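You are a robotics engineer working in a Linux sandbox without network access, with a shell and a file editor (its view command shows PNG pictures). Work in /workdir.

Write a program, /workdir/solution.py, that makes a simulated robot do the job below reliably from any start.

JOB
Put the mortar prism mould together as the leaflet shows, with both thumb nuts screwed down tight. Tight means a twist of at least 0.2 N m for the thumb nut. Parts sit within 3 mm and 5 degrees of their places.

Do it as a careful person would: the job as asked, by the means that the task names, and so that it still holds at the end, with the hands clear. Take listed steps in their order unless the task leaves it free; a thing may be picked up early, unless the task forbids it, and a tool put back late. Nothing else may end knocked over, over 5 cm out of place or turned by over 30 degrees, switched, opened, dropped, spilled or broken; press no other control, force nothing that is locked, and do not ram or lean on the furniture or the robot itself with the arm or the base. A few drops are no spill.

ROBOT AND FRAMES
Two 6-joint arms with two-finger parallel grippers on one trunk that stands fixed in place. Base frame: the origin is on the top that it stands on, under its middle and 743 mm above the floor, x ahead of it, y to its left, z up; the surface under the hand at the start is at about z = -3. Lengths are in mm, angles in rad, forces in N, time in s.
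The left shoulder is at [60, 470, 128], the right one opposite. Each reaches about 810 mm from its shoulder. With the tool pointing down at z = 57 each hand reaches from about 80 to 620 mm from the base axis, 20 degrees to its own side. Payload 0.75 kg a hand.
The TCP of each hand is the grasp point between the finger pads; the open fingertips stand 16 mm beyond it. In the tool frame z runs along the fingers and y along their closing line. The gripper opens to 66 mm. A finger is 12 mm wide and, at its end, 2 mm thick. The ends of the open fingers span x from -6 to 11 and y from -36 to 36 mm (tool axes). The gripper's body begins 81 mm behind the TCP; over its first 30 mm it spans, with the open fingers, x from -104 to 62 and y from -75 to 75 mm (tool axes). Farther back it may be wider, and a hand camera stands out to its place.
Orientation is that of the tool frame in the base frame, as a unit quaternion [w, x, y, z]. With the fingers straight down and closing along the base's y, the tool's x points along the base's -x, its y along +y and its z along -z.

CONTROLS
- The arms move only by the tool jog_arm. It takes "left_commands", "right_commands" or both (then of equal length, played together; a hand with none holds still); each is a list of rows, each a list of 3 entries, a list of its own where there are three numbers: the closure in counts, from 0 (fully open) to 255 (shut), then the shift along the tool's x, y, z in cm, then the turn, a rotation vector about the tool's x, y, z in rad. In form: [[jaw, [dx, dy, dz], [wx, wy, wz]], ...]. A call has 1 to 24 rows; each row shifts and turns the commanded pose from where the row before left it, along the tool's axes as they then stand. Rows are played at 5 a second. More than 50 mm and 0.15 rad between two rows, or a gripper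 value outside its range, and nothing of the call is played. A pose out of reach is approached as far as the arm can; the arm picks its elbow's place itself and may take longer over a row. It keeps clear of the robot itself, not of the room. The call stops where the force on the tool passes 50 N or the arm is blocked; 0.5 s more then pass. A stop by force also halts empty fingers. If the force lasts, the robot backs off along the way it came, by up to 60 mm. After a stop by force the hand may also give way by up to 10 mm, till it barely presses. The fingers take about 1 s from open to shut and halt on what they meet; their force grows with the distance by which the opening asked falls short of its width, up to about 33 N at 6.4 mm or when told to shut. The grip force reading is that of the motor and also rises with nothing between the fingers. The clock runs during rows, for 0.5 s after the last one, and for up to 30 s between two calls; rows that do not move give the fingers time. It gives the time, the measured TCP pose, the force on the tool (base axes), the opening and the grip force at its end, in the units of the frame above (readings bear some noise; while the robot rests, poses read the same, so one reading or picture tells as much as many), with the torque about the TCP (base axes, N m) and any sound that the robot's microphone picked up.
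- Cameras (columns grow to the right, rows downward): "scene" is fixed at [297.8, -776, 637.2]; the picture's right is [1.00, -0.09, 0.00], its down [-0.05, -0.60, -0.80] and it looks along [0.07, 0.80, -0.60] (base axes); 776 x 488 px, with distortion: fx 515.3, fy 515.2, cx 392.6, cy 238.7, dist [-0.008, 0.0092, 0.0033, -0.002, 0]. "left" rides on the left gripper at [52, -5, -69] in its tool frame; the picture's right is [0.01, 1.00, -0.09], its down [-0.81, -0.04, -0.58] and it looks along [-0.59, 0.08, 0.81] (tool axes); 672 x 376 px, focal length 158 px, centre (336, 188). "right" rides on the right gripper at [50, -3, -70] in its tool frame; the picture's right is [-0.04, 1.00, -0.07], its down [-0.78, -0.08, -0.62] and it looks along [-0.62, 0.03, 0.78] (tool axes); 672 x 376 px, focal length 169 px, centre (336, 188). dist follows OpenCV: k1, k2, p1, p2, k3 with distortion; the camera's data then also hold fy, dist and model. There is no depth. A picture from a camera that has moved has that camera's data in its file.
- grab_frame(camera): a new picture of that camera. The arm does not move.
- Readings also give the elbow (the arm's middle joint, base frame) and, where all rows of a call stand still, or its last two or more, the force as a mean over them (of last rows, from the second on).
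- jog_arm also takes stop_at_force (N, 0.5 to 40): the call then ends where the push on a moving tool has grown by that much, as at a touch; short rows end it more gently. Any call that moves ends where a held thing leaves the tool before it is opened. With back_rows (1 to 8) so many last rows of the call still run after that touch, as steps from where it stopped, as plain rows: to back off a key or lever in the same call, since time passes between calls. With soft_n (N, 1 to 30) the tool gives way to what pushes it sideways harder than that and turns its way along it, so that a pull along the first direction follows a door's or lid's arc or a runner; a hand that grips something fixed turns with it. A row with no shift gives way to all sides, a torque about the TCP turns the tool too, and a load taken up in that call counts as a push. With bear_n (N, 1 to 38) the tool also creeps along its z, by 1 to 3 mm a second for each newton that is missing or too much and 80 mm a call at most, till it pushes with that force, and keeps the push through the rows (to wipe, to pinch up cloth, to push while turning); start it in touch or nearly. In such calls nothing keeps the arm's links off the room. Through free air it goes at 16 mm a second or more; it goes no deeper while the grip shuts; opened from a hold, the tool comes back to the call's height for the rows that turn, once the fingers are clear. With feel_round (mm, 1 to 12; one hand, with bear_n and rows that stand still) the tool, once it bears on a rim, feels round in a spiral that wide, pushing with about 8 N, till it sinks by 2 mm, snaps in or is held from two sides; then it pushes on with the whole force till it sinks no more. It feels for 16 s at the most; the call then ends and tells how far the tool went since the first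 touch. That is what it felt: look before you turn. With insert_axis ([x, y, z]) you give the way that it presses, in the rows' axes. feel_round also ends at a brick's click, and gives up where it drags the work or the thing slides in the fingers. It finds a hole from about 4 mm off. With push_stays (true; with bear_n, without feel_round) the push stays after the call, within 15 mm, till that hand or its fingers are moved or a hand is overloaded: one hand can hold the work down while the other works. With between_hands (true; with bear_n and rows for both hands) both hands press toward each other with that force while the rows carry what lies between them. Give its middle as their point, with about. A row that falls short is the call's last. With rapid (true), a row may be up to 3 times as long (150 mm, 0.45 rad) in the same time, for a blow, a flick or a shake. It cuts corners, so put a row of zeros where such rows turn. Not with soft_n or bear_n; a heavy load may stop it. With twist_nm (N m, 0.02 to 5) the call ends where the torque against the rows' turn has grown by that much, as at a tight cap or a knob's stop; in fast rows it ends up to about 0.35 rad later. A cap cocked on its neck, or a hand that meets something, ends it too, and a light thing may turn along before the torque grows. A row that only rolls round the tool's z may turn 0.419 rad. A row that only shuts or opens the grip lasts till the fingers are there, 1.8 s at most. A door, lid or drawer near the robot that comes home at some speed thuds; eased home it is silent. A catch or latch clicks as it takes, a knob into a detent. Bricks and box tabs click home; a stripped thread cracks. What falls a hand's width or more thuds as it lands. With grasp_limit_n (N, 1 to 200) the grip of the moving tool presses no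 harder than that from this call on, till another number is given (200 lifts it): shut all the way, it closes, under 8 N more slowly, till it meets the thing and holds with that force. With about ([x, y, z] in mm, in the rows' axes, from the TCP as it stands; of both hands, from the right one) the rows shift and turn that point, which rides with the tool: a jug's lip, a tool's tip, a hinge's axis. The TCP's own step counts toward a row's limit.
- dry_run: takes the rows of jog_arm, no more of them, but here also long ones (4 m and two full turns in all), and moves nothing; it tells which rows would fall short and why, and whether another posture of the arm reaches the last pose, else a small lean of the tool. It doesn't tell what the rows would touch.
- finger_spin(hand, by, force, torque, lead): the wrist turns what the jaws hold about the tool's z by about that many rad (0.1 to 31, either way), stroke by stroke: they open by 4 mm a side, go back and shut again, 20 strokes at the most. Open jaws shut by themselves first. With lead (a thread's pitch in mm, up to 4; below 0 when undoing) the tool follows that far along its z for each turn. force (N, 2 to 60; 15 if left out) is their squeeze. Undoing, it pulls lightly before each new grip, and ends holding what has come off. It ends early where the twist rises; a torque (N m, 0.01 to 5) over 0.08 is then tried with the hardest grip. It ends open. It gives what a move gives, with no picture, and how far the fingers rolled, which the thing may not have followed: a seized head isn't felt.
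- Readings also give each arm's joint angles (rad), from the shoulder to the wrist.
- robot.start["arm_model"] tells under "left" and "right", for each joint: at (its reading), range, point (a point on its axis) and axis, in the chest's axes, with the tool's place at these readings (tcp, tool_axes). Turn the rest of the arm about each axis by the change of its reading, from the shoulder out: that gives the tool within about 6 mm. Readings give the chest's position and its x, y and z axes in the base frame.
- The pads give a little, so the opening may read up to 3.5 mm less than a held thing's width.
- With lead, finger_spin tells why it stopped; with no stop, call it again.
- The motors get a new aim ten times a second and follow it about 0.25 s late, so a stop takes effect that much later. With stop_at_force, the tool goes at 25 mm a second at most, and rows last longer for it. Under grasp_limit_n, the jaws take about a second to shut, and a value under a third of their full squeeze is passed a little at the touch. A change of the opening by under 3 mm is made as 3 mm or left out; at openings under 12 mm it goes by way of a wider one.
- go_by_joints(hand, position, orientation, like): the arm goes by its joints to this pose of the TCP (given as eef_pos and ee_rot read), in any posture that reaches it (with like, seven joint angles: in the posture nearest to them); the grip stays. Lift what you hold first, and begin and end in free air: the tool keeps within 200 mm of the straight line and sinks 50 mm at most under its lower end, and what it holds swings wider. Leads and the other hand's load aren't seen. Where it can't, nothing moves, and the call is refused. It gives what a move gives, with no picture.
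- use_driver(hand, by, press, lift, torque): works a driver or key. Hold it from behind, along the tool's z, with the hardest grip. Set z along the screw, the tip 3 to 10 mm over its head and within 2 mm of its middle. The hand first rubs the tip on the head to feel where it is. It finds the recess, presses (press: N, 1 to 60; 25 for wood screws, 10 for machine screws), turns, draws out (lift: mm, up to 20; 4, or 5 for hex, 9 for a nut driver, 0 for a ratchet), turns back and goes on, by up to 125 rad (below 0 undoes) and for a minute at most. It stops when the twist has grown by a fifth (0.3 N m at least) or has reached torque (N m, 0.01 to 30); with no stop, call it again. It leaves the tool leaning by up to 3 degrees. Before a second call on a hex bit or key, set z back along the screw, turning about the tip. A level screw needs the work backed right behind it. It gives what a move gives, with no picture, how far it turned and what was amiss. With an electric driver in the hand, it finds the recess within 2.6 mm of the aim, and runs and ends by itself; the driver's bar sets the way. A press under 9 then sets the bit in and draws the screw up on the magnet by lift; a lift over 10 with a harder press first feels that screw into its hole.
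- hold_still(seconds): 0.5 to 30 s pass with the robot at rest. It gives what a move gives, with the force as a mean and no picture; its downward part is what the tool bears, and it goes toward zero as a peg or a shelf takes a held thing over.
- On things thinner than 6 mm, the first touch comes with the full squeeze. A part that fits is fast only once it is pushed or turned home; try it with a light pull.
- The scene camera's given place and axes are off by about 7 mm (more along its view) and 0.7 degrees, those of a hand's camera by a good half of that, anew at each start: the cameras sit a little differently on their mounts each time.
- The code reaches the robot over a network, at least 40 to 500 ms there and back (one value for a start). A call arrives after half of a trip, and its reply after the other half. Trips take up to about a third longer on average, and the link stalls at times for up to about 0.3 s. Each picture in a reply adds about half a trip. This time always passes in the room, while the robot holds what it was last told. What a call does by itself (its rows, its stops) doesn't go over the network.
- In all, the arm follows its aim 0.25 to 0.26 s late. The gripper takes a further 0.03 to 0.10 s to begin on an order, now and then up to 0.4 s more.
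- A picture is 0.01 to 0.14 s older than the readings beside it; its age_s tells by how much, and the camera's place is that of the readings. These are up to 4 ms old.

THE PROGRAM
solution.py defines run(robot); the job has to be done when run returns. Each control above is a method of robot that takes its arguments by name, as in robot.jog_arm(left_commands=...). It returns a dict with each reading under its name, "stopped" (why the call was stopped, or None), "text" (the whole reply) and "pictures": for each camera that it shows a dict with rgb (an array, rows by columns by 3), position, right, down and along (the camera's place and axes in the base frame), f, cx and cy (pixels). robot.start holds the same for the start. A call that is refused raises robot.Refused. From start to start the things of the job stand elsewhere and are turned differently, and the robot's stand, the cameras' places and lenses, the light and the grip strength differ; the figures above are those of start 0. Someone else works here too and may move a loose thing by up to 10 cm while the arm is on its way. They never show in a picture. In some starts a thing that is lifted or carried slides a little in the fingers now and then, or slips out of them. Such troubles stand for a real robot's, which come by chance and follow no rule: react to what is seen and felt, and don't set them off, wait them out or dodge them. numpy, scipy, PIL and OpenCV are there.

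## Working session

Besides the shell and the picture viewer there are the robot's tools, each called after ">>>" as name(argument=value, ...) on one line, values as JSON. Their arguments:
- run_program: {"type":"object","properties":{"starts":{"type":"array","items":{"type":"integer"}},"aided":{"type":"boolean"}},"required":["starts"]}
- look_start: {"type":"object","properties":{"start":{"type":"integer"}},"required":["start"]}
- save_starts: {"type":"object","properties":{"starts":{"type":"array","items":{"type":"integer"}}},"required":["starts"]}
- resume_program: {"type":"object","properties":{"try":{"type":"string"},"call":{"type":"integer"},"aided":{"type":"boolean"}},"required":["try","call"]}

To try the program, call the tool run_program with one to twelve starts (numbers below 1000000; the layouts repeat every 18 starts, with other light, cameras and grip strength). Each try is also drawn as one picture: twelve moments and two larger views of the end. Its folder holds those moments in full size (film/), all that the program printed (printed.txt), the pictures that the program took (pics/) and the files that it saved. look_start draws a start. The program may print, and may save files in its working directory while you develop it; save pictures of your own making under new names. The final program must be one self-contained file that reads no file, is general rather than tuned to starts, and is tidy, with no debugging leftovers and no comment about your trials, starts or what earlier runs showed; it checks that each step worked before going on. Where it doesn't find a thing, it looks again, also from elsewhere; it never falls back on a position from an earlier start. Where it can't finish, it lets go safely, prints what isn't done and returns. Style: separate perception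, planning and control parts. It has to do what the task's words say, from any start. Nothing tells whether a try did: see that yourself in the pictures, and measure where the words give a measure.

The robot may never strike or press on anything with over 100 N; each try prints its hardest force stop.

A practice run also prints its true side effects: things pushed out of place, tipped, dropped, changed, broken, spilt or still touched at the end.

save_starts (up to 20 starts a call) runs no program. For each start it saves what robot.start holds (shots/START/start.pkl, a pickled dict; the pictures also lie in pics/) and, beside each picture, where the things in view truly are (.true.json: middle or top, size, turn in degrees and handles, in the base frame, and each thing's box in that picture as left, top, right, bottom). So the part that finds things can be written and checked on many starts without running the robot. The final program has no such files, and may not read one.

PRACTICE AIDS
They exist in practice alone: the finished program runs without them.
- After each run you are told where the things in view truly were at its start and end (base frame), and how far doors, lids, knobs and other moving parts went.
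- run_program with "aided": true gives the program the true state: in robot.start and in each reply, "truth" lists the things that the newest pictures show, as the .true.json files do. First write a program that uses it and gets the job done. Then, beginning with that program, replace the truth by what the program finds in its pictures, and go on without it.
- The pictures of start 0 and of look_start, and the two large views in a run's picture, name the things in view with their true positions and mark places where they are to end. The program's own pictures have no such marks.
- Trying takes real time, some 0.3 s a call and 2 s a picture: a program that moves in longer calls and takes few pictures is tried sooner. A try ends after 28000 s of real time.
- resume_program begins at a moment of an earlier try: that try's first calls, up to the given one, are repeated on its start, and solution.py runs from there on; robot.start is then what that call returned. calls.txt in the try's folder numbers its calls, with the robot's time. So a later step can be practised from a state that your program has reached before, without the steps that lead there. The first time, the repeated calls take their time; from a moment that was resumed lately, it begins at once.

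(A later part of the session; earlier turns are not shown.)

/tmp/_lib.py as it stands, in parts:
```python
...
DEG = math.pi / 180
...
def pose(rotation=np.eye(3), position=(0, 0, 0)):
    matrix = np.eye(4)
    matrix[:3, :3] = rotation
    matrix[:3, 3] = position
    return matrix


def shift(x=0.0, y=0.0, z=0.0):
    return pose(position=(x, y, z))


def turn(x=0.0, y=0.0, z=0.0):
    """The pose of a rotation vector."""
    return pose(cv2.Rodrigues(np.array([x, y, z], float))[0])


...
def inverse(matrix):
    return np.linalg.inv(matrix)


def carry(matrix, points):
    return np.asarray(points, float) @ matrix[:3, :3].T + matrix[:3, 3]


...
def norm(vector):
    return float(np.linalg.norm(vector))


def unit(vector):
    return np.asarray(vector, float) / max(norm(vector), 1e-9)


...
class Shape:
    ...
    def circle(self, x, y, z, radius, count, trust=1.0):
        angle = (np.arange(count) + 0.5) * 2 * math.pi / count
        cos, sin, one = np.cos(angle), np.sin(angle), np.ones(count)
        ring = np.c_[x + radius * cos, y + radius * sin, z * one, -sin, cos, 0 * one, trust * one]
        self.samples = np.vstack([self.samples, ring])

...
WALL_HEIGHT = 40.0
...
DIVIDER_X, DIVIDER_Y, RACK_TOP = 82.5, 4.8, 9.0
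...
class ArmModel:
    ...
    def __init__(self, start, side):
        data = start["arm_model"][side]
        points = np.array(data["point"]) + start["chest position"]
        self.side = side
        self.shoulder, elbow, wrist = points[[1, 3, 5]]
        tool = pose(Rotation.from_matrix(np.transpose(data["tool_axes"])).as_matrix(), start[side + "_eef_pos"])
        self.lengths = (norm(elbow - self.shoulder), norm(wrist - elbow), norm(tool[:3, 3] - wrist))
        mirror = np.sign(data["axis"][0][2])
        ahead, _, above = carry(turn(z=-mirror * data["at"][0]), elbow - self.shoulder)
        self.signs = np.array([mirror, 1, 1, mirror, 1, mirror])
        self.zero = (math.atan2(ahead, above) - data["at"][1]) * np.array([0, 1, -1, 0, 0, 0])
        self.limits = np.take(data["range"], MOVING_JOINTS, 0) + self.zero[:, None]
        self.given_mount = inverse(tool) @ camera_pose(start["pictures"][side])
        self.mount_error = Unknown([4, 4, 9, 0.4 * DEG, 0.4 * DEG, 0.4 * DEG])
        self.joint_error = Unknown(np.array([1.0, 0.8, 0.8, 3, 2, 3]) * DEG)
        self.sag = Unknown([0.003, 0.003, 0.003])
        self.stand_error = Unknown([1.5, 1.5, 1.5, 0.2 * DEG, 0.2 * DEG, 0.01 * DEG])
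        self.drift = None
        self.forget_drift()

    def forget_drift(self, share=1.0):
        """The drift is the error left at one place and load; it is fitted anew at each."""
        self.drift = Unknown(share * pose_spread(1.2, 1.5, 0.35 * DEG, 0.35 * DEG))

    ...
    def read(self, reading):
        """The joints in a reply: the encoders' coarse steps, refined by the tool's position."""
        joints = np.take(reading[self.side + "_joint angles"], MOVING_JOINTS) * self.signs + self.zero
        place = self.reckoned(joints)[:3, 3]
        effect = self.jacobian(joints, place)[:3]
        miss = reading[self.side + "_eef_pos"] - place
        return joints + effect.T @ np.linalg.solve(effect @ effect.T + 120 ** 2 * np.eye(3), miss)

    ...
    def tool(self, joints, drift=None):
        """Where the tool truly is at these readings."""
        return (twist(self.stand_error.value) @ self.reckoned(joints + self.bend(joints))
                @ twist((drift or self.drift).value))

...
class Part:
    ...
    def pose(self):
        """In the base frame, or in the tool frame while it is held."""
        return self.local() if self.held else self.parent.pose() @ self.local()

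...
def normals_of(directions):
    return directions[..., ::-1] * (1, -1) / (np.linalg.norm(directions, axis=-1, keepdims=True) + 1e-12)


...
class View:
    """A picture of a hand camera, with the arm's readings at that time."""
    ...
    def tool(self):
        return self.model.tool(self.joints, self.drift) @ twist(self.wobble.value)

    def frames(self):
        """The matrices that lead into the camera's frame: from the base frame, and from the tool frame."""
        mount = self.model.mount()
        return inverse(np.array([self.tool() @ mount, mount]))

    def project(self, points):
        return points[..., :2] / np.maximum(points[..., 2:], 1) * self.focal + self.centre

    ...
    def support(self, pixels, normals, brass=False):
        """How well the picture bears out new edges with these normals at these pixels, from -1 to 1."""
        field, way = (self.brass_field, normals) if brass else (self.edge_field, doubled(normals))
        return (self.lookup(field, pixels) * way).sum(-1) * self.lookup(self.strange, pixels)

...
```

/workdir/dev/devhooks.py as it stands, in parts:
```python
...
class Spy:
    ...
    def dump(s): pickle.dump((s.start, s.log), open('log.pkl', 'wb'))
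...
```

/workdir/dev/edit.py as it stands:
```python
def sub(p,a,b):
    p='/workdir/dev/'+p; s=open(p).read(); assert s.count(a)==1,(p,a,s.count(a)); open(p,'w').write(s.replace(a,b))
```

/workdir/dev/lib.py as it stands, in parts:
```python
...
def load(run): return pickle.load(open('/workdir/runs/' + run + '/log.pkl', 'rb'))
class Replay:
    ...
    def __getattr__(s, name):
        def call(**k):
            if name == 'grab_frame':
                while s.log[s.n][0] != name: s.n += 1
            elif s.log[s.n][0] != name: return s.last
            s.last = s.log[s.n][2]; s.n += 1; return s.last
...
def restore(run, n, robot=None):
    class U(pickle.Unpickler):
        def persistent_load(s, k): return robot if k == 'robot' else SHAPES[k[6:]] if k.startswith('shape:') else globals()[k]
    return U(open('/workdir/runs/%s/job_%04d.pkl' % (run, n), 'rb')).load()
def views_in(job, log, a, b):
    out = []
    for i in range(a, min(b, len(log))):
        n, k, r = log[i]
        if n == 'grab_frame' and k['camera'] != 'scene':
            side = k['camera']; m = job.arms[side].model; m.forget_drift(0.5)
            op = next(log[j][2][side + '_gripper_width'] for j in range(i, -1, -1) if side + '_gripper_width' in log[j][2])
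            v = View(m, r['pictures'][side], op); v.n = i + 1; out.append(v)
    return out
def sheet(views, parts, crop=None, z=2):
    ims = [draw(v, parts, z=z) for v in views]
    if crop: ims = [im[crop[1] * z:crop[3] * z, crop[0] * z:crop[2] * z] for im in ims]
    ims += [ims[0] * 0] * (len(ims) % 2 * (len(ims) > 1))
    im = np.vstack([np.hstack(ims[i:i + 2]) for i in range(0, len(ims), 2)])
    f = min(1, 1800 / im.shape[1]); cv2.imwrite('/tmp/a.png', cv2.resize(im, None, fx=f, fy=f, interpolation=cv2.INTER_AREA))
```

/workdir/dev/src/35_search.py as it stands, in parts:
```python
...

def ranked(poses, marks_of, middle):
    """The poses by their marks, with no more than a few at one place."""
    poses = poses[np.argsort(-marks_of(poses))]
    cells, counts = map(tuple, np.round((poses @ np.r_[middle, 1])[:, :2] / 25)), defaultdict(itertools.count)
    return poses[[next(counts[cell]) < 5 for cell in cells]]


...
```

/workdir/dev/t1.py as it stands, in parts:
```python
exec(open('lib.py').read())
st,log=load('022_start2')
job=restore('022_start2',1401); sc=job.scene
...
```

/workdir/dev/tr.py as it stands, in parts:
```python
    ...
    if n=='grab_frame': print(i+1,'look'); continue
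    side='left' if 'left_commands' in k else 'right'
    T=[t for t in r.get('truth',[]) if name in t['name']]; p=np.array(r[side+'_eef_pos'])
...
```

```bash
cd /workdir/dev; cat > t3.py <<'E'
exec(open('lib.py').read())
import re
for run,starts in (('022_start2',(711,778,914,968,1310,2286,2463)),('022_start7',(835,990,1079,1566,1726,1918)),('022_start3',(1081,1149))):
    st,log=load(run); txt=open('../runs/%s/out.txt'%run).read()
    for a in starts:
        B=[t for n,k,r in log[:a+15] for t in r.get('truth',[]) if 'base' in t['name']][-1]
        F=inverse(shift(*B['centre'][:2])@turn(z=B['yaw']*DEG))
        seg=txt[txt.index('DELIVER divider %d '%a):].split('] bearings')[2].split('] tip')[0]
        ms=[np.array(m.split(),float) for m in re.findall(r'nudge \[(.*?)\|',seg)]; hs=re.findall(r'ins h (\S+)',seg)
        i=[j for j in range(a,a+70) if log[j][0]=='grab_frame'][1]
        rs=[log[i-1]]+log[i+1:i+len(ms)]; E=[]
        for m,h,(n,k,r) in zip(ms,hs,rs):
            side='left' if 'left_commands' in k else 'right'; p=np.array(r[side+'_eef_pos'])
            t=min([t for t in r['truth'] if 'divider' in t['name']],key=lambda t:norm(p-t['centre']))
            E.append(np.r_[(carry(F,t['centre'])+F[:3,:3]@m)[:2],t['centre'][2]-float(h),t['tilt']])
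        print(run,a,side,'est err',np.mean(E,0),'ctl',' '.join('%.0f:%.1f'%(float(h),-(F[:3,:3]@m)[0]) for m,h in zip(ms,hs)))
    del log
E
python3 t3.py
```

```text
022_start2 711 left est err [-0.58 74.32 28.78  0.83] ctl 46:-0.0 44:0.7 41:-0.0 38:-0.4 38:0.4 36:0.1
022_start2 778 left est err [ 0.79 25.37 28.08  0.89] ctl 48:0.1 46:-0.5 43:-0.1 41:-0.0 40:0.1 40:0.5 38:0.4 38:0.4 36:0.2
022_start2 914 left est err [  0.61 -23.84  28.7    0.25] ctl 47:0.2 42:0.1 37:-1.0 37:-0.8
022_start2 968 left est err [ -0.56 -74.79  28.19   0.44] ctl 48:-1.8 42:-0.5 41:0.7 40:0.2 40:-0.7 40:-0.7 38:-0.4 38:0.1 36:0.1
022_start2 1310 right est err [ -0.2  -74.01  27.1    0.67] ctl 48:-0.9 43:-0.4 42:-0.7 42:-0.6 38:-0.8 38:0.1
022_start2 2286 left est err [ 0.04 75.09 28.14  0.  ] ctl 48:-0.9 46:-0.4 43:-0.4 41:-0.3 40:-0.3 40:0.1 39:0.8 36:-0.9
022_start2 2463 right est err [ 0.27 25.19 27.81  0.7 ] ctl 48:-0.5 49:-0.3 46:-0.5 45:0.2 42:1.0 41:0.5 40:0.4 38:-0.4 38:-0.1 36:-0.5
022_start7 835 right est err [ -0.5  -70.53  30.     0.17] ctl 47:0.5 44:0.3 41:0.3 38:-0.2 37:0.1 37:0.3
022_start7 990 left est err [ -0.61 -23.04  31.04   0.56] ctl 43:1.2 44:1.9 43:0.6 41:-0.7 40:-1.5 40:-0.6 39:-0.4 38:-0.9 36:-1.6
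022_start7 1079 left est err [-0.29 24.45 30.7   0.5 ] ctl 47:-1.3 42:-0.9 40:-0.6 38:-1.2 38:-0.4 38:-0.1 38:1.0 35:-0.1
022_start7 1566 left est err [-0.4  24.66 31.95  1.  ] ctl 47:-0.9 43:-1.6 40:-0.7 39:0.4 38:-0.2 36:-0.4
022_start7 1726 left est err [-0.83 71.83 31.17  0.83] ctl 48:0.4 44:0.7 40:-0.4 38:-0.7 36:-0.3 35:-0.4
022_start7 1918 left est err [-2.02 71.61 30.81  0.38] ctl 46:-1.4 43:-0.5 40:-0.5 38:-1.5 37:-1.1 37:-1.1 37:-0.8 37:-0.9
022_start3 1081 left est err [  0.79 -79.87  35.45   1.  ] ctl 52:-0.1 48:-0.4 46:0.1 44:0.3 42:0.5 40:0.2
022_start3 1149 left est err [  0.67 -26.41  35.05   0.33] ctl 51:0.3 46:0.3 46:-0.1 42:0.6 42:0.2 39:-0.2
```

```bash
cd /workdir/dev; cat > t4.py <<'E'
exec(open('lib.py').read())
D=[]
for run in ('022_start2','022_start7','022_start3'):
    st,log=load(run); import re
    txt=open('../runs/%s/out.txt'%run).read()
    for a in map(int,re.findall(r'ROUTE divider.*?\nDELIVER divider (\d+)',txt,re.S)):
        seq=[]
        for j in range(a-1,min(a+220,len(log))):
            n,k,r=log[j]
            if n=='grab_frame':
                if k['camera']=='scene': break
                side=k['camera']; q=log[j-1][2]
                if q[side+'_gripper_width']>14: break
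                p=np.array(q[side+'_eef_pos']); t=min([t for t in q['truth'] if 'divider' in t['name']],key=lambda t:norm(p-t['centre']))
                seq.append((j+1,side,r['pictures'][side],q[side+'_gripper_width'],p,t))
        D.append((run,a,seq))
    del log
pickle.dump(D,open('/tmp/div.pkl','wb')); print(len(D),sum(len(d[2]) for d in D))
rows=[]
for run,a,seq in D:
    if (run[-1],a) in (('7',635),('7',1079),('7',1566),('7',1726),('2',968),('3',1216)):
        ims=[]
        for n,side,pic,op,p,t in seq[:12]:
            im=cv2.resize(np.ascontiguousarray(pic['rgb'][20:120,296:366,::-1]),None,fx=2.2,fy=2.2,interpolation=cv2.INTER_CUBIC)
            cv2.putText(im,'%d t%d d%.0f'%(n,t['tilt'],p[2]-t['centre'][2]),(2,14),0,.5,(0,0,255),1); ims.append(im)
        rows.append(np.hstack(ims+[im*0]*(12-len(ims))))
cv2.imwrite('/tmp/a.png',np.vstack(rows))
E
python3 t4.py
```

```text
30 304
```

View /tmp/a.png

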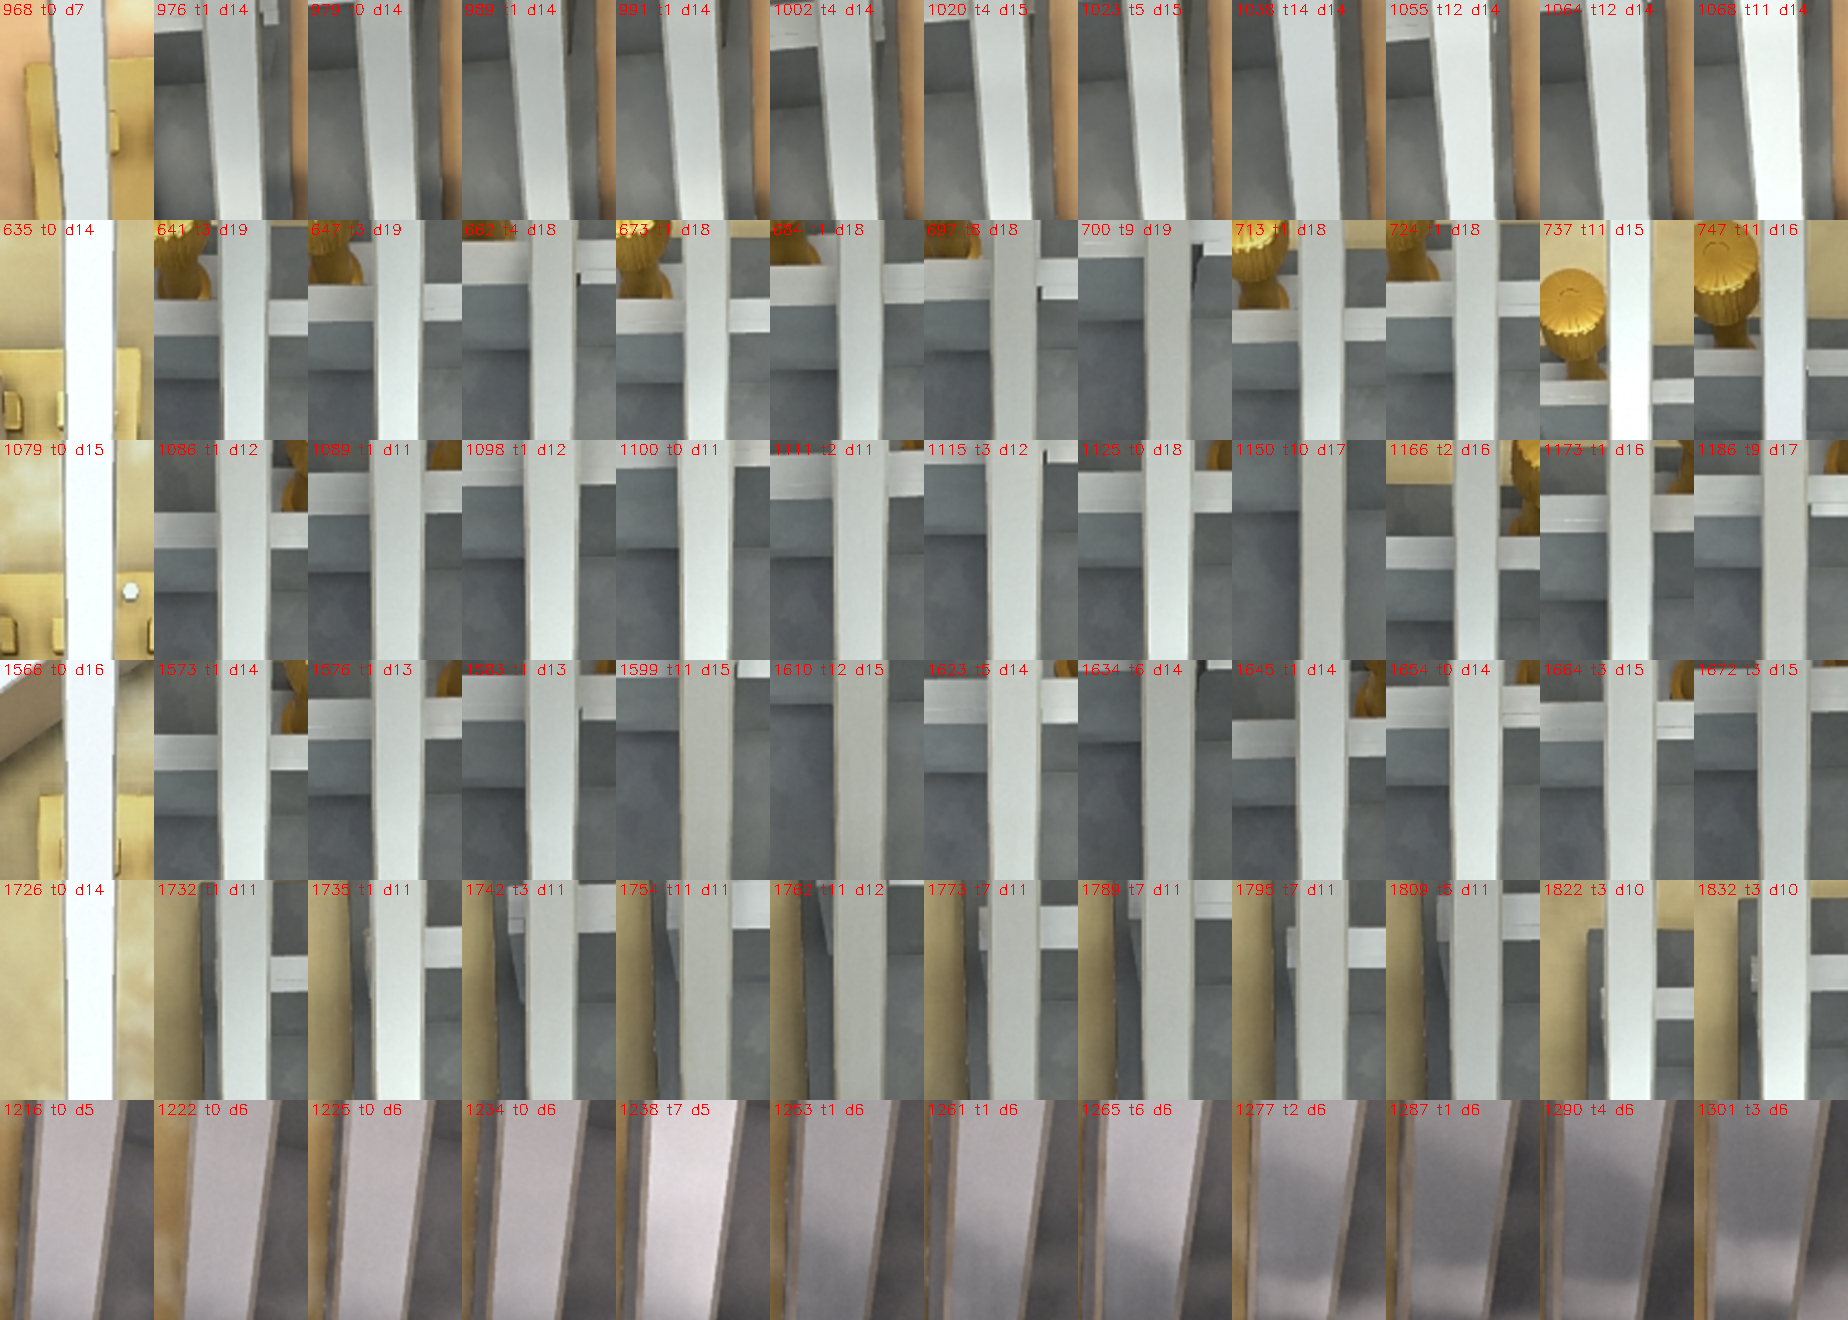

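```bash
cd /workdir/dev; cat > t5.py <<'E'
import pickle,cv2,numpy as np
D=pickle.load(open('/tmp/div.pkl','rb'))
rows=[]
for run,a,seq in D:
    if (run[-1],a) in (('7',635),('7',1079),('7',1566),('7',1726),('2',968),('3',1216)):
        ims=[]
        for n,side,pic,op,p,t in seq[:12]:
            im=cv2.resize(np.ascontiguousarray(pic['rgb'][266:376,296:366,::-1]),None,fx=2,fy=2,interpolation=cv2.INTER_CUBIC)
            cv2.putText(im,'%d t%d d%.0f'%(n,t['tilt'],p[2]-t['centre'][2]),(2,14),0,.5,(0,0,255),1); ims.append(im)
        rows.append(np.hstack(ims+[im*0]*(12-len(ims))))
cv2.imwrite('/tmp/a.png',np.vstack(rows))
E
python3 t5.py
```

```text
(no output)
```

View /tmp/a.png

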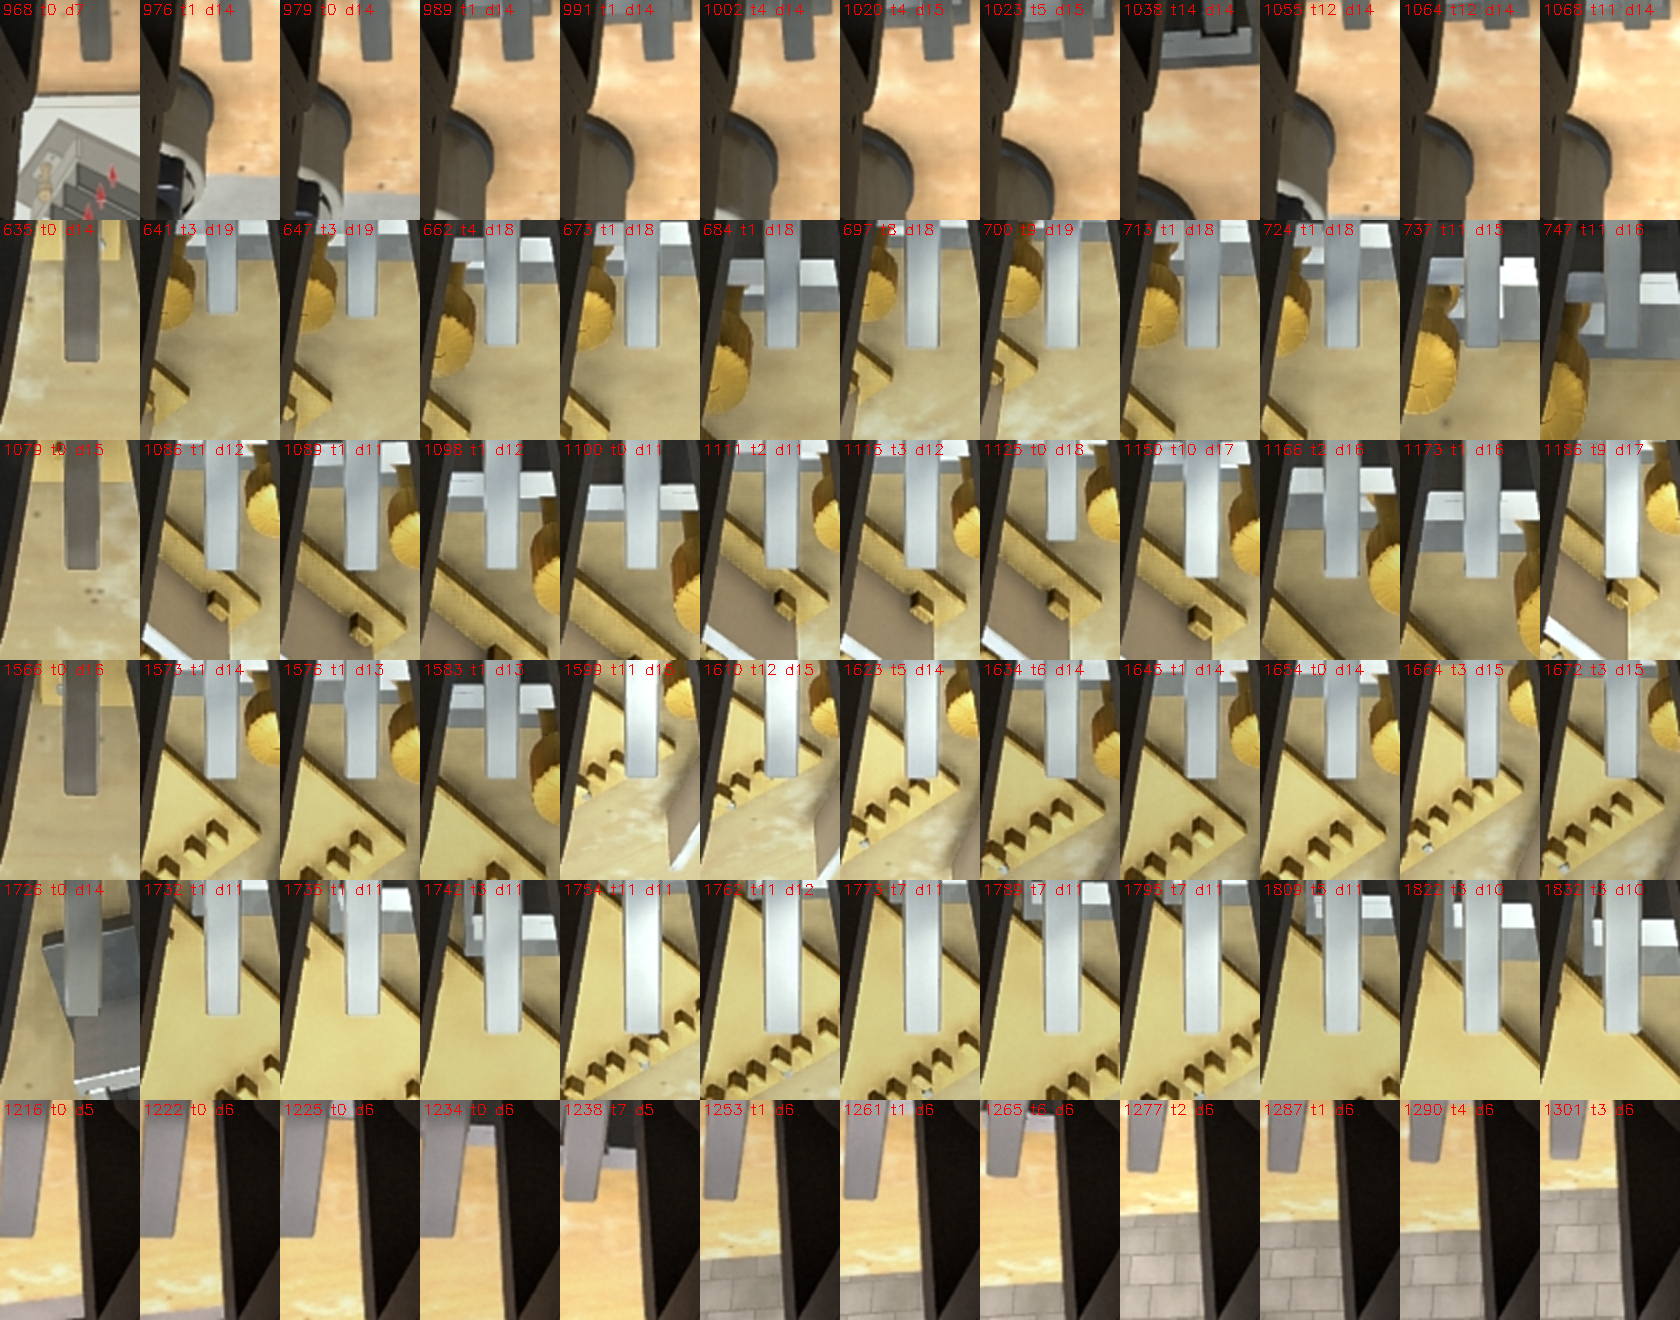

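```bash
cd /workdir/dev; cat > t6.py <<'E'
exec(open('lib.py').read())
D=pickle.load(open('/tmp/div.pkl','rb'))
for run,a,seq in D:
    if (run[-1],a) in (('7',635),('7',1079),('7',1566)):
        job=restore(run,a); m=job.arms[seq[0][1]].model; m.forget_drift()
        for n,side,pic,op,p,t in seq[:9 if a==1079 else 3]:
            v=View(m,pic,op); print(a,n,carry(inverse(v.tool()),t['centre']),t['tilt'],t['yaw'])
E
python3 t6.py; for r in ../runs/0{10,11,12,14,15,16,17,22}_*; do awk -v r=$r '/^DELIVER/{d=$2" "$3" "$5$6$7$8} /\] load/{s=$0; gsub(/[\[\]|]/," ",s); split(s,a," "); if (d !~ /divider/ && (a[4]^2+a[6]^2>12)) print r,d,$0}' $r/out.txt 2>/dev/null| cut -c9-140; done | head -30
```

```text
635 635 [-2.05 -1.97  8.32] 0 5.0
635 641 [-1.68  1.08 15.77] 3 142.0
635 647 [-1.86  1.5  15.94] 3 142.0
1079 1079 [ 0.38 -2.68  9.71] 0 5.0
1079 1086 [0.19 1.59 8.33] 1 142.0
1079 1089 [1.04 1.98 7.71] 1 141.0
1079 1098 [0.51 2.17 8.6 ] 1 142.0
1079 1100 [0.62 1.5  8.38] 0 142.0
1079 1111 [0.76 1.09 8.2 ] 2 141.0
1079 1115 [0.14 1.65 8.39] 3 142.0
1079 1125 [-1.46  0.95 14.52] 0 142.0
1079 1150 [-1.17  1.48 13.49] 10 142.0
1566 1566 [-0.65 -2.37  9.32] 0 6.0
1566 1573 [ 0.37  1.4  10.36] 1 142.0
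1566 1576 [1.14 1.98 9.72] 1 142.0
011_start7    [008] load 0.76 [-3.3 0.0 8.4 | 0.93 -2.50 0.10] 10.2
011_start7    [020] load 0.78 [-2.4 0.1 4.3 | 0.35 -0.16 0.00] 24.6
011_start7    [027] load 0.80 [-1.3 0.1 -4.1 | -0.13 -7.21 0.10] 24.4
011_start7    [033] load 0.78 [-3.3 -0.1 1.6 | 0.43 1.34 -0.00] 24.6
011_start9    [005] load 0.85 [-0.8 -0.1 4.1 | -0.60 0.98 -0.13] 11.8
016_start2 end plate [('right',(1,20),array([383.,   [034] load 0.81 [-2.2 0.0 3.3 | 0.18 -1.86 -0.35] 25.7
016_start7 end plate [('right',(0,10),array([   [010] load 0.82 [4.5 -0.1 0.4 | -0.84 1.06 -0.01] 10.2
016_start7 end plate [('left',(1,10),array([262.,   [055] load 0.81 [-5.2 -0.1 -1.1 | 0.58 -3.32 -0.83] 24.8
017_start2 thumb nut [('left',0,array([382.,46.,   [069] load 0.77 [2.8 0.1 3.2 | 0.10 -5.59 -0.02] 9.5
017_start7 thumb nut [('left',60,array([363.,18.,   [033] load 0.47 [7.7 -0.1 2.9 | 0.03 4.91 -0.00] 25.6
022_start2 thumb nut [('left',0,array([164.,18.,   [038] load 0.55 [-3.3 -0.3 -1.1 | 0.06 -0.87 -0.00] 24.8
022_start2 thumb nut [('left',110,array([468.,115.,   [043] load 0.80 [-0.9 -0.2 7.1 | 0.78 7.62 -1.30] 25.6
022_start3 thumb nut [('left',-90,array([93.,   [071] load 0.63 [0.9 0.0 3.7 | 0.46 1.09 -0.60] 27.3
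022_start3 thumb nut [('right',-52,array([428.,   [072] load 0.61 [-2.2 0.3 6.5 | 0.08 2.57 -0.14] 27.3
022_start9 end plate [('right',(1,10),array([318.,   [024] load 0.74 [-3.1 0.3 -2.0 | -1.40 -0.72 2.49] 28.9
```

```bash
cd /workdir/dev; cat > e1.py <<'E'
from edit import sub
sub('src/35_search.py','''def ranked(poses''','''def end_marks(view, size, poses):
    """For many poses of a held divider, how well the picture bears out that end of its top which is in sight."""
    rows = [(DIVIDER_X, y, WALL_HEIGHT, 0, 1, 0, 1.5) for y in (-3, -1, 1, 3)]
    rows += [(DIVIDER_X + x, y, WALL_HEIGHT, 1, 0, 0, -np.sign(x) / 2) for x in (-8, -6, -4, 4, 6, 8) for y in (-5, 5)]
    samples = np.array(rows) * (-np.sign(poses[0, 0, 0]), 1, 1, 1, 1, 1, 1)
    poses = view.frames()[1] @ poses
    pixels, ahead = (view.project(size * (samples[:, :3] + step * samples[:, 3:6]) @ poses[:, :3, :3].transpose(0, 2, 1)
                                  + poses[:, None, :3, 3]) for step in (0, 1))
    return view.support(pixels, normals_of(ahead - pixels)).clip(0) @ samples[:, 6]


def ranked(poses''')
E
PYTHONPATH=. python3 e1.py; cat > t7.py <<'E'
exec(open('lib.py').read())
D=pickle.load(open('/tmp/div.pkl','rb')); ims=[]
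for run,a,seq in D:
    job=restore(run,a); arm=job.arms[seq[0][1]]; m=arm.model; part=arm.load; out=[]
    ds=np.arange(-22,30,0.25); poses=np.array([part.pose()@shift(z=-d) for d in ds])
    for n,side,pic,op,p,t in seq:
        v=View(m,pic,op); mk=end_marks(v,part.size,poses); k=mk.argmax()
        second=mk[np.abs(ds-ds[k])>3].max()
        out.append('%.1f'%ds[k]+('(%.1f/%.1f)'%(mk[k],second) if mk[k]-second<2 else ''))
        if mk[k]-second<2:
            u=v.project(carry(v.frames()[1]@poses[k],part.size*np.array([-np.sign(poses[0,0,0])*82.5,0,40]))).round().astype(int)
            im=cv2.getRectSubPix(np.ascontiguousarray(pic['rgb'][:,:,::-1]),(50,70),(float(u[0]),float(u[1]))); im=cv2.resize(im,None,fx=2.4,fy=2.4); cv2.circle(im,(60,84),2,(0,0,255),-1);cv2.putText(im,'%d %.1f'%(n,mk[k]),(2,14),0,.5,(0,0,255),1); ims.append(im)
    print(run[-1],a,' '.join(out))
ims+=[ims[0]*0]*(-len(ims)%12); cv2.imwrite('/tmp/a.png',np.vstack([np.hstack(ims[i:i+12]) for i in range(0,len(ims),12)]))
E
python3 t7.py
```

```text
2 711 0.0 0.5(5.8/5.4) 0.5(6.7/5.4) -0.2(6.7/5.7) 0.2(6.2/5.7)
2 778 0.5 -15.0 -21.0(5.1/4.5) 4.8 -14.5(5.2/3.3) -19.5(4.9/3.6) -1.0(5.7/4.5) 6.8(6.2/4.7) -9.8 -17.2(5.7/5.5) 5.2(5.7/5.6)
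2 914 0.5 0.5(4.8/3.2) 0.5(5.4/3.6) 1.2(5.8/4.0) 1.2
2 968 0.5(6.3/5.4) -0.5 0.5 0.0 0.0 0.0 0.0 0.8 9.5(5.7/5.1) 11.8 12.0 12.0 13.5(6.1/5.1) 15.5 15.5 15.5 16.2(4.8/4.5) 25.0(5.6/4.4) 21.0 21.0 21.0 21.0
2 1310 0.2(2.6/2.6) 0.2 0.2 0.2 0.2
2 1368 0.2(4.6/3.2) 0.2(4.0/3.5) 0.2(4.9/3.6) 0.0(5.2/4.3) -0.5
2 1437 0.2 0.0(6.7/5.4) 0.2(6.8/5.6) -0.5(6.7/5.6) 4.2(6.4/5.3) 4.2(6.6/5.2) 5.0(6.9/5.5) 10.8(6.3/5.3) 10.8(5.9/5.7) 13.5(6.5/5.4) 8.2(5.3/4.9) 13.5(6.4/5.5) 13.5(6.6/5.5) 13.5(6.4/5.5) 16.0(6.1/5.6) 16.2(5.8/5.7) 16.0(6.4/5.3) 16.2(6.4/5.5)
2 1617 0.0(3.3/2.5) 0.2(5.1/3.7) -0.2(4.8/3.9) 2.5 2.0(5.3/3.9) 3.2(6.3/4.8) 2.2(4.1/3.7) 13.0 13.0(4.5/3.8) 19.8(5.0/4.6) 19.0(5.5/4.2) 19.5(5.0/4.2) 19.5(4.5/4.2)
2 1762 -6.0 -9.0 -16.2 -22.0 -6.2 -5.8 -6.0 -6.0 -5.8 -6.2 -6.2 -6.0 -3.5(5.5/5.2) -20.5 -2.2(4.5/3.3) -2.2 -1.8(6.1/4.9) -2.2(6.0/4.8) 2.8(5.6/5.0)
2 2027 -9.5 -10.2(5.5/5.0) -9.8(4.4/4.1) -9.5(4.7/3.2) -9.5 -9.8 -10.2 1.5(5.0/4.7) 2.5(4.0/3.3) 2.5 2.8 12.8(5.3/5.1) -8.0(4.4/3.7) -12.8(3.9/3.7) 13.5(4.1/3.9) 13.2(5.1/3.4) -9.5(4.1/3.6) 13.8(4.0/3.9)
2 2286 0.0 0.5(6.4/5.3) 0.5(6.6/5.6) 0.5(6.2/5.6) 0.5(6.0/5.4)
2 2356 0.2 -3.5(5.9/5.3) -0.2(6.6/5.4) 0.8(7.0/5.4) 8.0(6.5/5.6) 6.2 12.0(6.4/5.4) 12.5 8.8(5.8/5.2) 12.5(5.6/5.3)
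2 2463 -0.5(4.6/3.0) -0.2(5.6/3.7) 0.0 0.0 0.5
2 2541 0.0 0.0(6.9/5.5) 0.0(6.8/5.4) 2.0 2.0(6.8/5.2) 8.5(5.3/4.7) 9.5(6.6/5.1) 8.5(6.0/5.3) 8.8(6.0/5.5)
7 635 -0.2 14.0 12.5 4.0 3.5 3.5 3.5 3.2 3.5 3.5 3.5 3.5(5.1/4.2) 3.5 3.5
7 835 -0.2(5.8/4.3) 0.5 0.5 0.5 0.5
7 909 -12.5 -13.2(3.6/2.7) -13.2 -13.2 -13.2
7 990 -0.2 -0.2 -0.2 -4.5 -4.5 -4.5 -4.5
7 1079 0.2 -0.2 -0.2 0.2 0.2 1.0 0.2 8.5 -1.8 -2.2 -2.5 -2.0 -2.5 -2.5 -2.2
7 1286 -0.8(3.5/2.1) 0.5(4.5/3.1) -0.2 -0.2 -0.2(5.1/3.4)
7 1356 -7.5 -8.0 -7.5 -8.0 -8.0 5.5 7.0(5.2/3.4) 7.0 7.0 9.5(5.2/4.8) 11.0(4.5/4.0) 11.0 11.0 10.2(5.9/4.4) 11.8(5.0/3.9) 11.8(5.6/3.9) 11.8
7 1566 0.2 4.5 4.8 4.8 5.2 4.5 4.8 5.2 4.5 4.5 4.8 4.8 4.5 4.5 4.5
7 1726 0.2(4.8/3.1) 0.0 0.0 -4.5 -4.5 -4.2 -4.5 -4.5 -4.5 -4.5 -4.5 -4.0 -4.2 -4.2
7 1918 0.2 3.2 3.0 -6.5 -6.5 -2.8 -3.0 -2.8 -3.0 -3.0 -3.0
7 2061 6.0(4.6/4.3) 6.0(5.7/4.8) 6.0(5.7/4.8)
3 1081 0.0 0.0 0.0 0.0 0.0
3 1149 0.5(4.0/2.1) 0.0 0.0 0.0 0.0
3 1216 0.2 0.0 0.2 0.0 10.2 10.2 10.2 17.8 19.5 19.8 23.0 24.5 23.8 24.5
3 1362 -0.2 -0.2 -0.2 -0.2 6.0 6.8 7.2 11.2(6.5/4.5) 12.0 12.0(6.5/4.7) 15.5 15.5 15.5 15.5
3 1513 0.2 0.2 0.2 0.2 0.2
```

View /tmp/a.png

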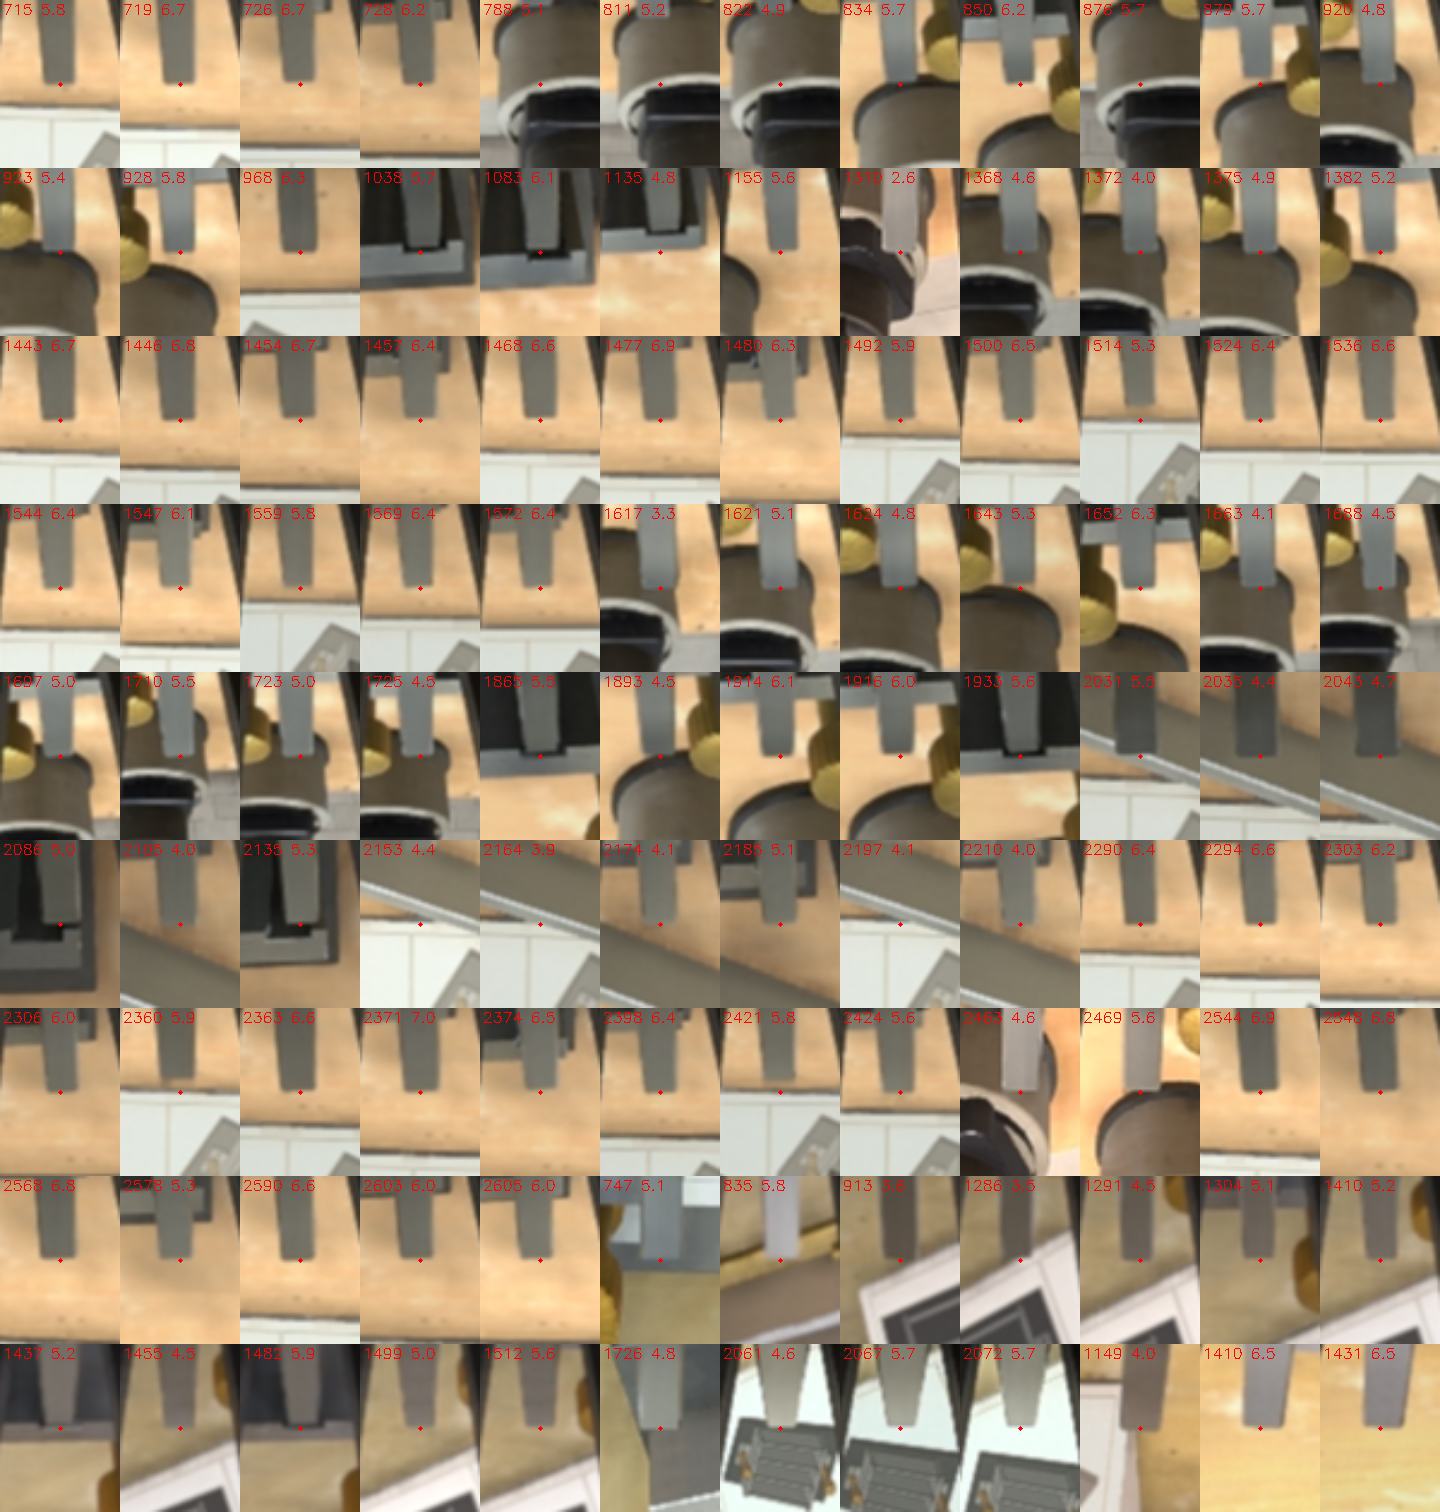

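```bash
cd /workdir/dev; python3 - <<'E'
import re
s=open('src/35_search.py').read()
a=s.index('def end_marks'); b=s.index('def ranked')
s=s[:a]+'''def end_contrasts(view, size, poses):
    side = -np.sign(poses[0][0, 0])
    ends = np.array([carry(view.frames()[1] @ where, size * np.array([(side * DIVIDER_X, y, WALL_HEIGHT) for y in (-2, 0, 2)]))
                     for where in poses])
    pixels = view.project(ends).astype(np.float32)
    outward = unit(pixels[-1, 1] - pixels[0, 1]).astype(np.float32)
    far_in, inner, outer, far_out = (np.log(cv2.remap(view.light, pixels + step * outward, None, cv2.INTER_LINEAR).mean(1) + 0.02)
                                     for step in (-4, -1, 1, 4))
    return np.linalg.norm(outer - inner, axis=1) - np.linalg.norm(inner - far_in, axis=1) * 2 / 3, np.linalg.norm(outer - inner, axis=1)


'''+s[b:]
open('src/35_search.py','w').write(s)
E
cat > t7.py <<'E'
exec(open('lib.py').read())
D=pickle.load(open('/tmp/div.pkl','rb')); ims=[]; inner=[]; peak=[]
for run,a,seq in D:
    job=restore(run,a); arm=job.arms[seq[0][1]]; m=arm.model; part=arm.load; out=[]
    ds=np.arange(35,-22,-0.25); poses=np.array([part.pose()@shift(z=-d) for d in ds])
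    for n,side,pic,op,p,t in seq:
        v=View(m,pic,op); sh,c=end_contrasts(v,part.size,poses); k=(sh>0.09).argmax(); k+=c[k:k+10].argmax()
        inner.append((sh[:max(k-12,1)].max(),c[:max(k-12,1)].max())); peak.append((sh[max(k-8,0):k+1].max(),c[k]))
        out.append('%.1f'%ds[k])
    print(run[-1],a,' '.join(out))
np.set_printoptions(precision=3)
print(np.percentile(inner,[50,90,97,99,100],axis=0).T,np.percentile(peak,[0,1,3,10,50],axis=0).T)
E
python3 t7.py
```

```text
2 711 21.8 0.2 0.2 0.2 0.2
2 778 21.2 -0.5 -0.2 5.0 4.8 -0.5 -1.0 7.5 6.8 6.8 7.5
2 914 23.2 0.5 0.5 1.2 1.2
2 968 0.2 0.2 0.2 0.2 0.5 0.5 0.5 1.0 15.0 12.2 12.5 12.5 14.0 16.2 16.0 16.0 24.5 26.2 21.5 21.5 21.5 21.5
2 1310 0.0 0.2 0.2 0.2 0.2
2 1368 0.0 0.0 0.0 0.0 0.0
2 1437 0.2 0.0 0.2 0.0 4.8 4.8 4.8 10.8 10.8 13.2 13.2 13.2 13.2 13.2 16.8 17.0 16.8 16.8
2 1617 0.0 0.0 -0.5 2.5 3.2 3.2 2.5 13.2 13.0 19.2 19.2 19.5 19.5
2 1762 -5.8 3.8 -6.0 -6.0 -5.5 22.8 -6.2 -5.5 -5.5 -5.5 20.2 21.0 -2.2 -1.5 8.2 31.8 -1.8 32.8 7.5
2 2027 -9.8 -9.8 -9.8 -9.8 35.0 34.5 34.5 1.2 2.0 2.5 2.5 12.5 13.2 13.0 13.0 13.2 13.0 13.2
2 2286 0.5 0.5 0.5 0.5 0.5
2 2356 0.2 0.2 0.2 1.2 8.5 6.0 12.2 12.2 12.2 12.2
2 2463 -0.2 -0.2 0.2 28.8 0.5
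2 2541 22.2 0.0 0.0 2.5 2.5 9.2 9.5 9.5 9.5
7 635 8.0 13.8 12.5 4.0 3.5 3.5 3.5 3.5 3.5 18.8 3.5 3.5 3.5 3.5
7 835 -0.2 0.2 0.2 0.2 0.2
7 909 -12.8 -13.2 -12.8 -12.8 -12.8
7 990 6.0 -0.2 21.2 -4.2 -4.2 -4.5 19.8
7 1079 0.2 -0.2 -0.2 0.2 0.2 0.2 0.2 8.2 -2.2 -2.2 -2.2 -2.2 -2.5 -2.2 -2.2
7 1286 0.2 0.2 0.2 0.2 0.2
7 1356 -7.5 -9.0 -7.8 -7.8 -7.8 6.8 7.0 7.0 7.0 10.0 16.8 10.8 10.8 11.5 19.2 19.0 19.0
7 1566 0.2 4.5 4.5 4.5 4.8 4.8 4.0 4.5 4.5 4.5 4.5 4.5 4.5 4.5 4.5
7 1726 -0.2 -0.2 -0.2 -4.5 -4.8 -4.8 -4.8 -4.5 -4.8 -4.5 -4.5 -4.2 -4.2 -4.5
7 1918 0.0 3.2 3.2 -6.5 -6.5 -3.2 -3.0 -3.0 -2.8 -2.8 -2.8
7 2061 5.8 6.5 6.5
3 1081 23.0 0.2 0.0 0.0 0.0
3 1149 23.8 0.2 0.2 0.2 0.2
3 1216 0.2 0.2 0.2 0.2 10.2 10.5 10.8 18.0 19.5 19.5 23.2 28.2 28.2 27.8
3 1362 0.0 0.0 0.0 0.2 6.0 7.2 7.2 11.2 12.0 12.0 16.0 15.8 16.0 16.0
3 1513 0.2 0.2 0.2 0.2 0.2
[[0.041 0.066 0.083 0.09  0.246]
 [0.078 0.164 0.193 0.274 0.475]] [[0.092 0.093 0.097 0.193 0.918]
 [0.094 0.118 0.162 0.298 1.072]]
```

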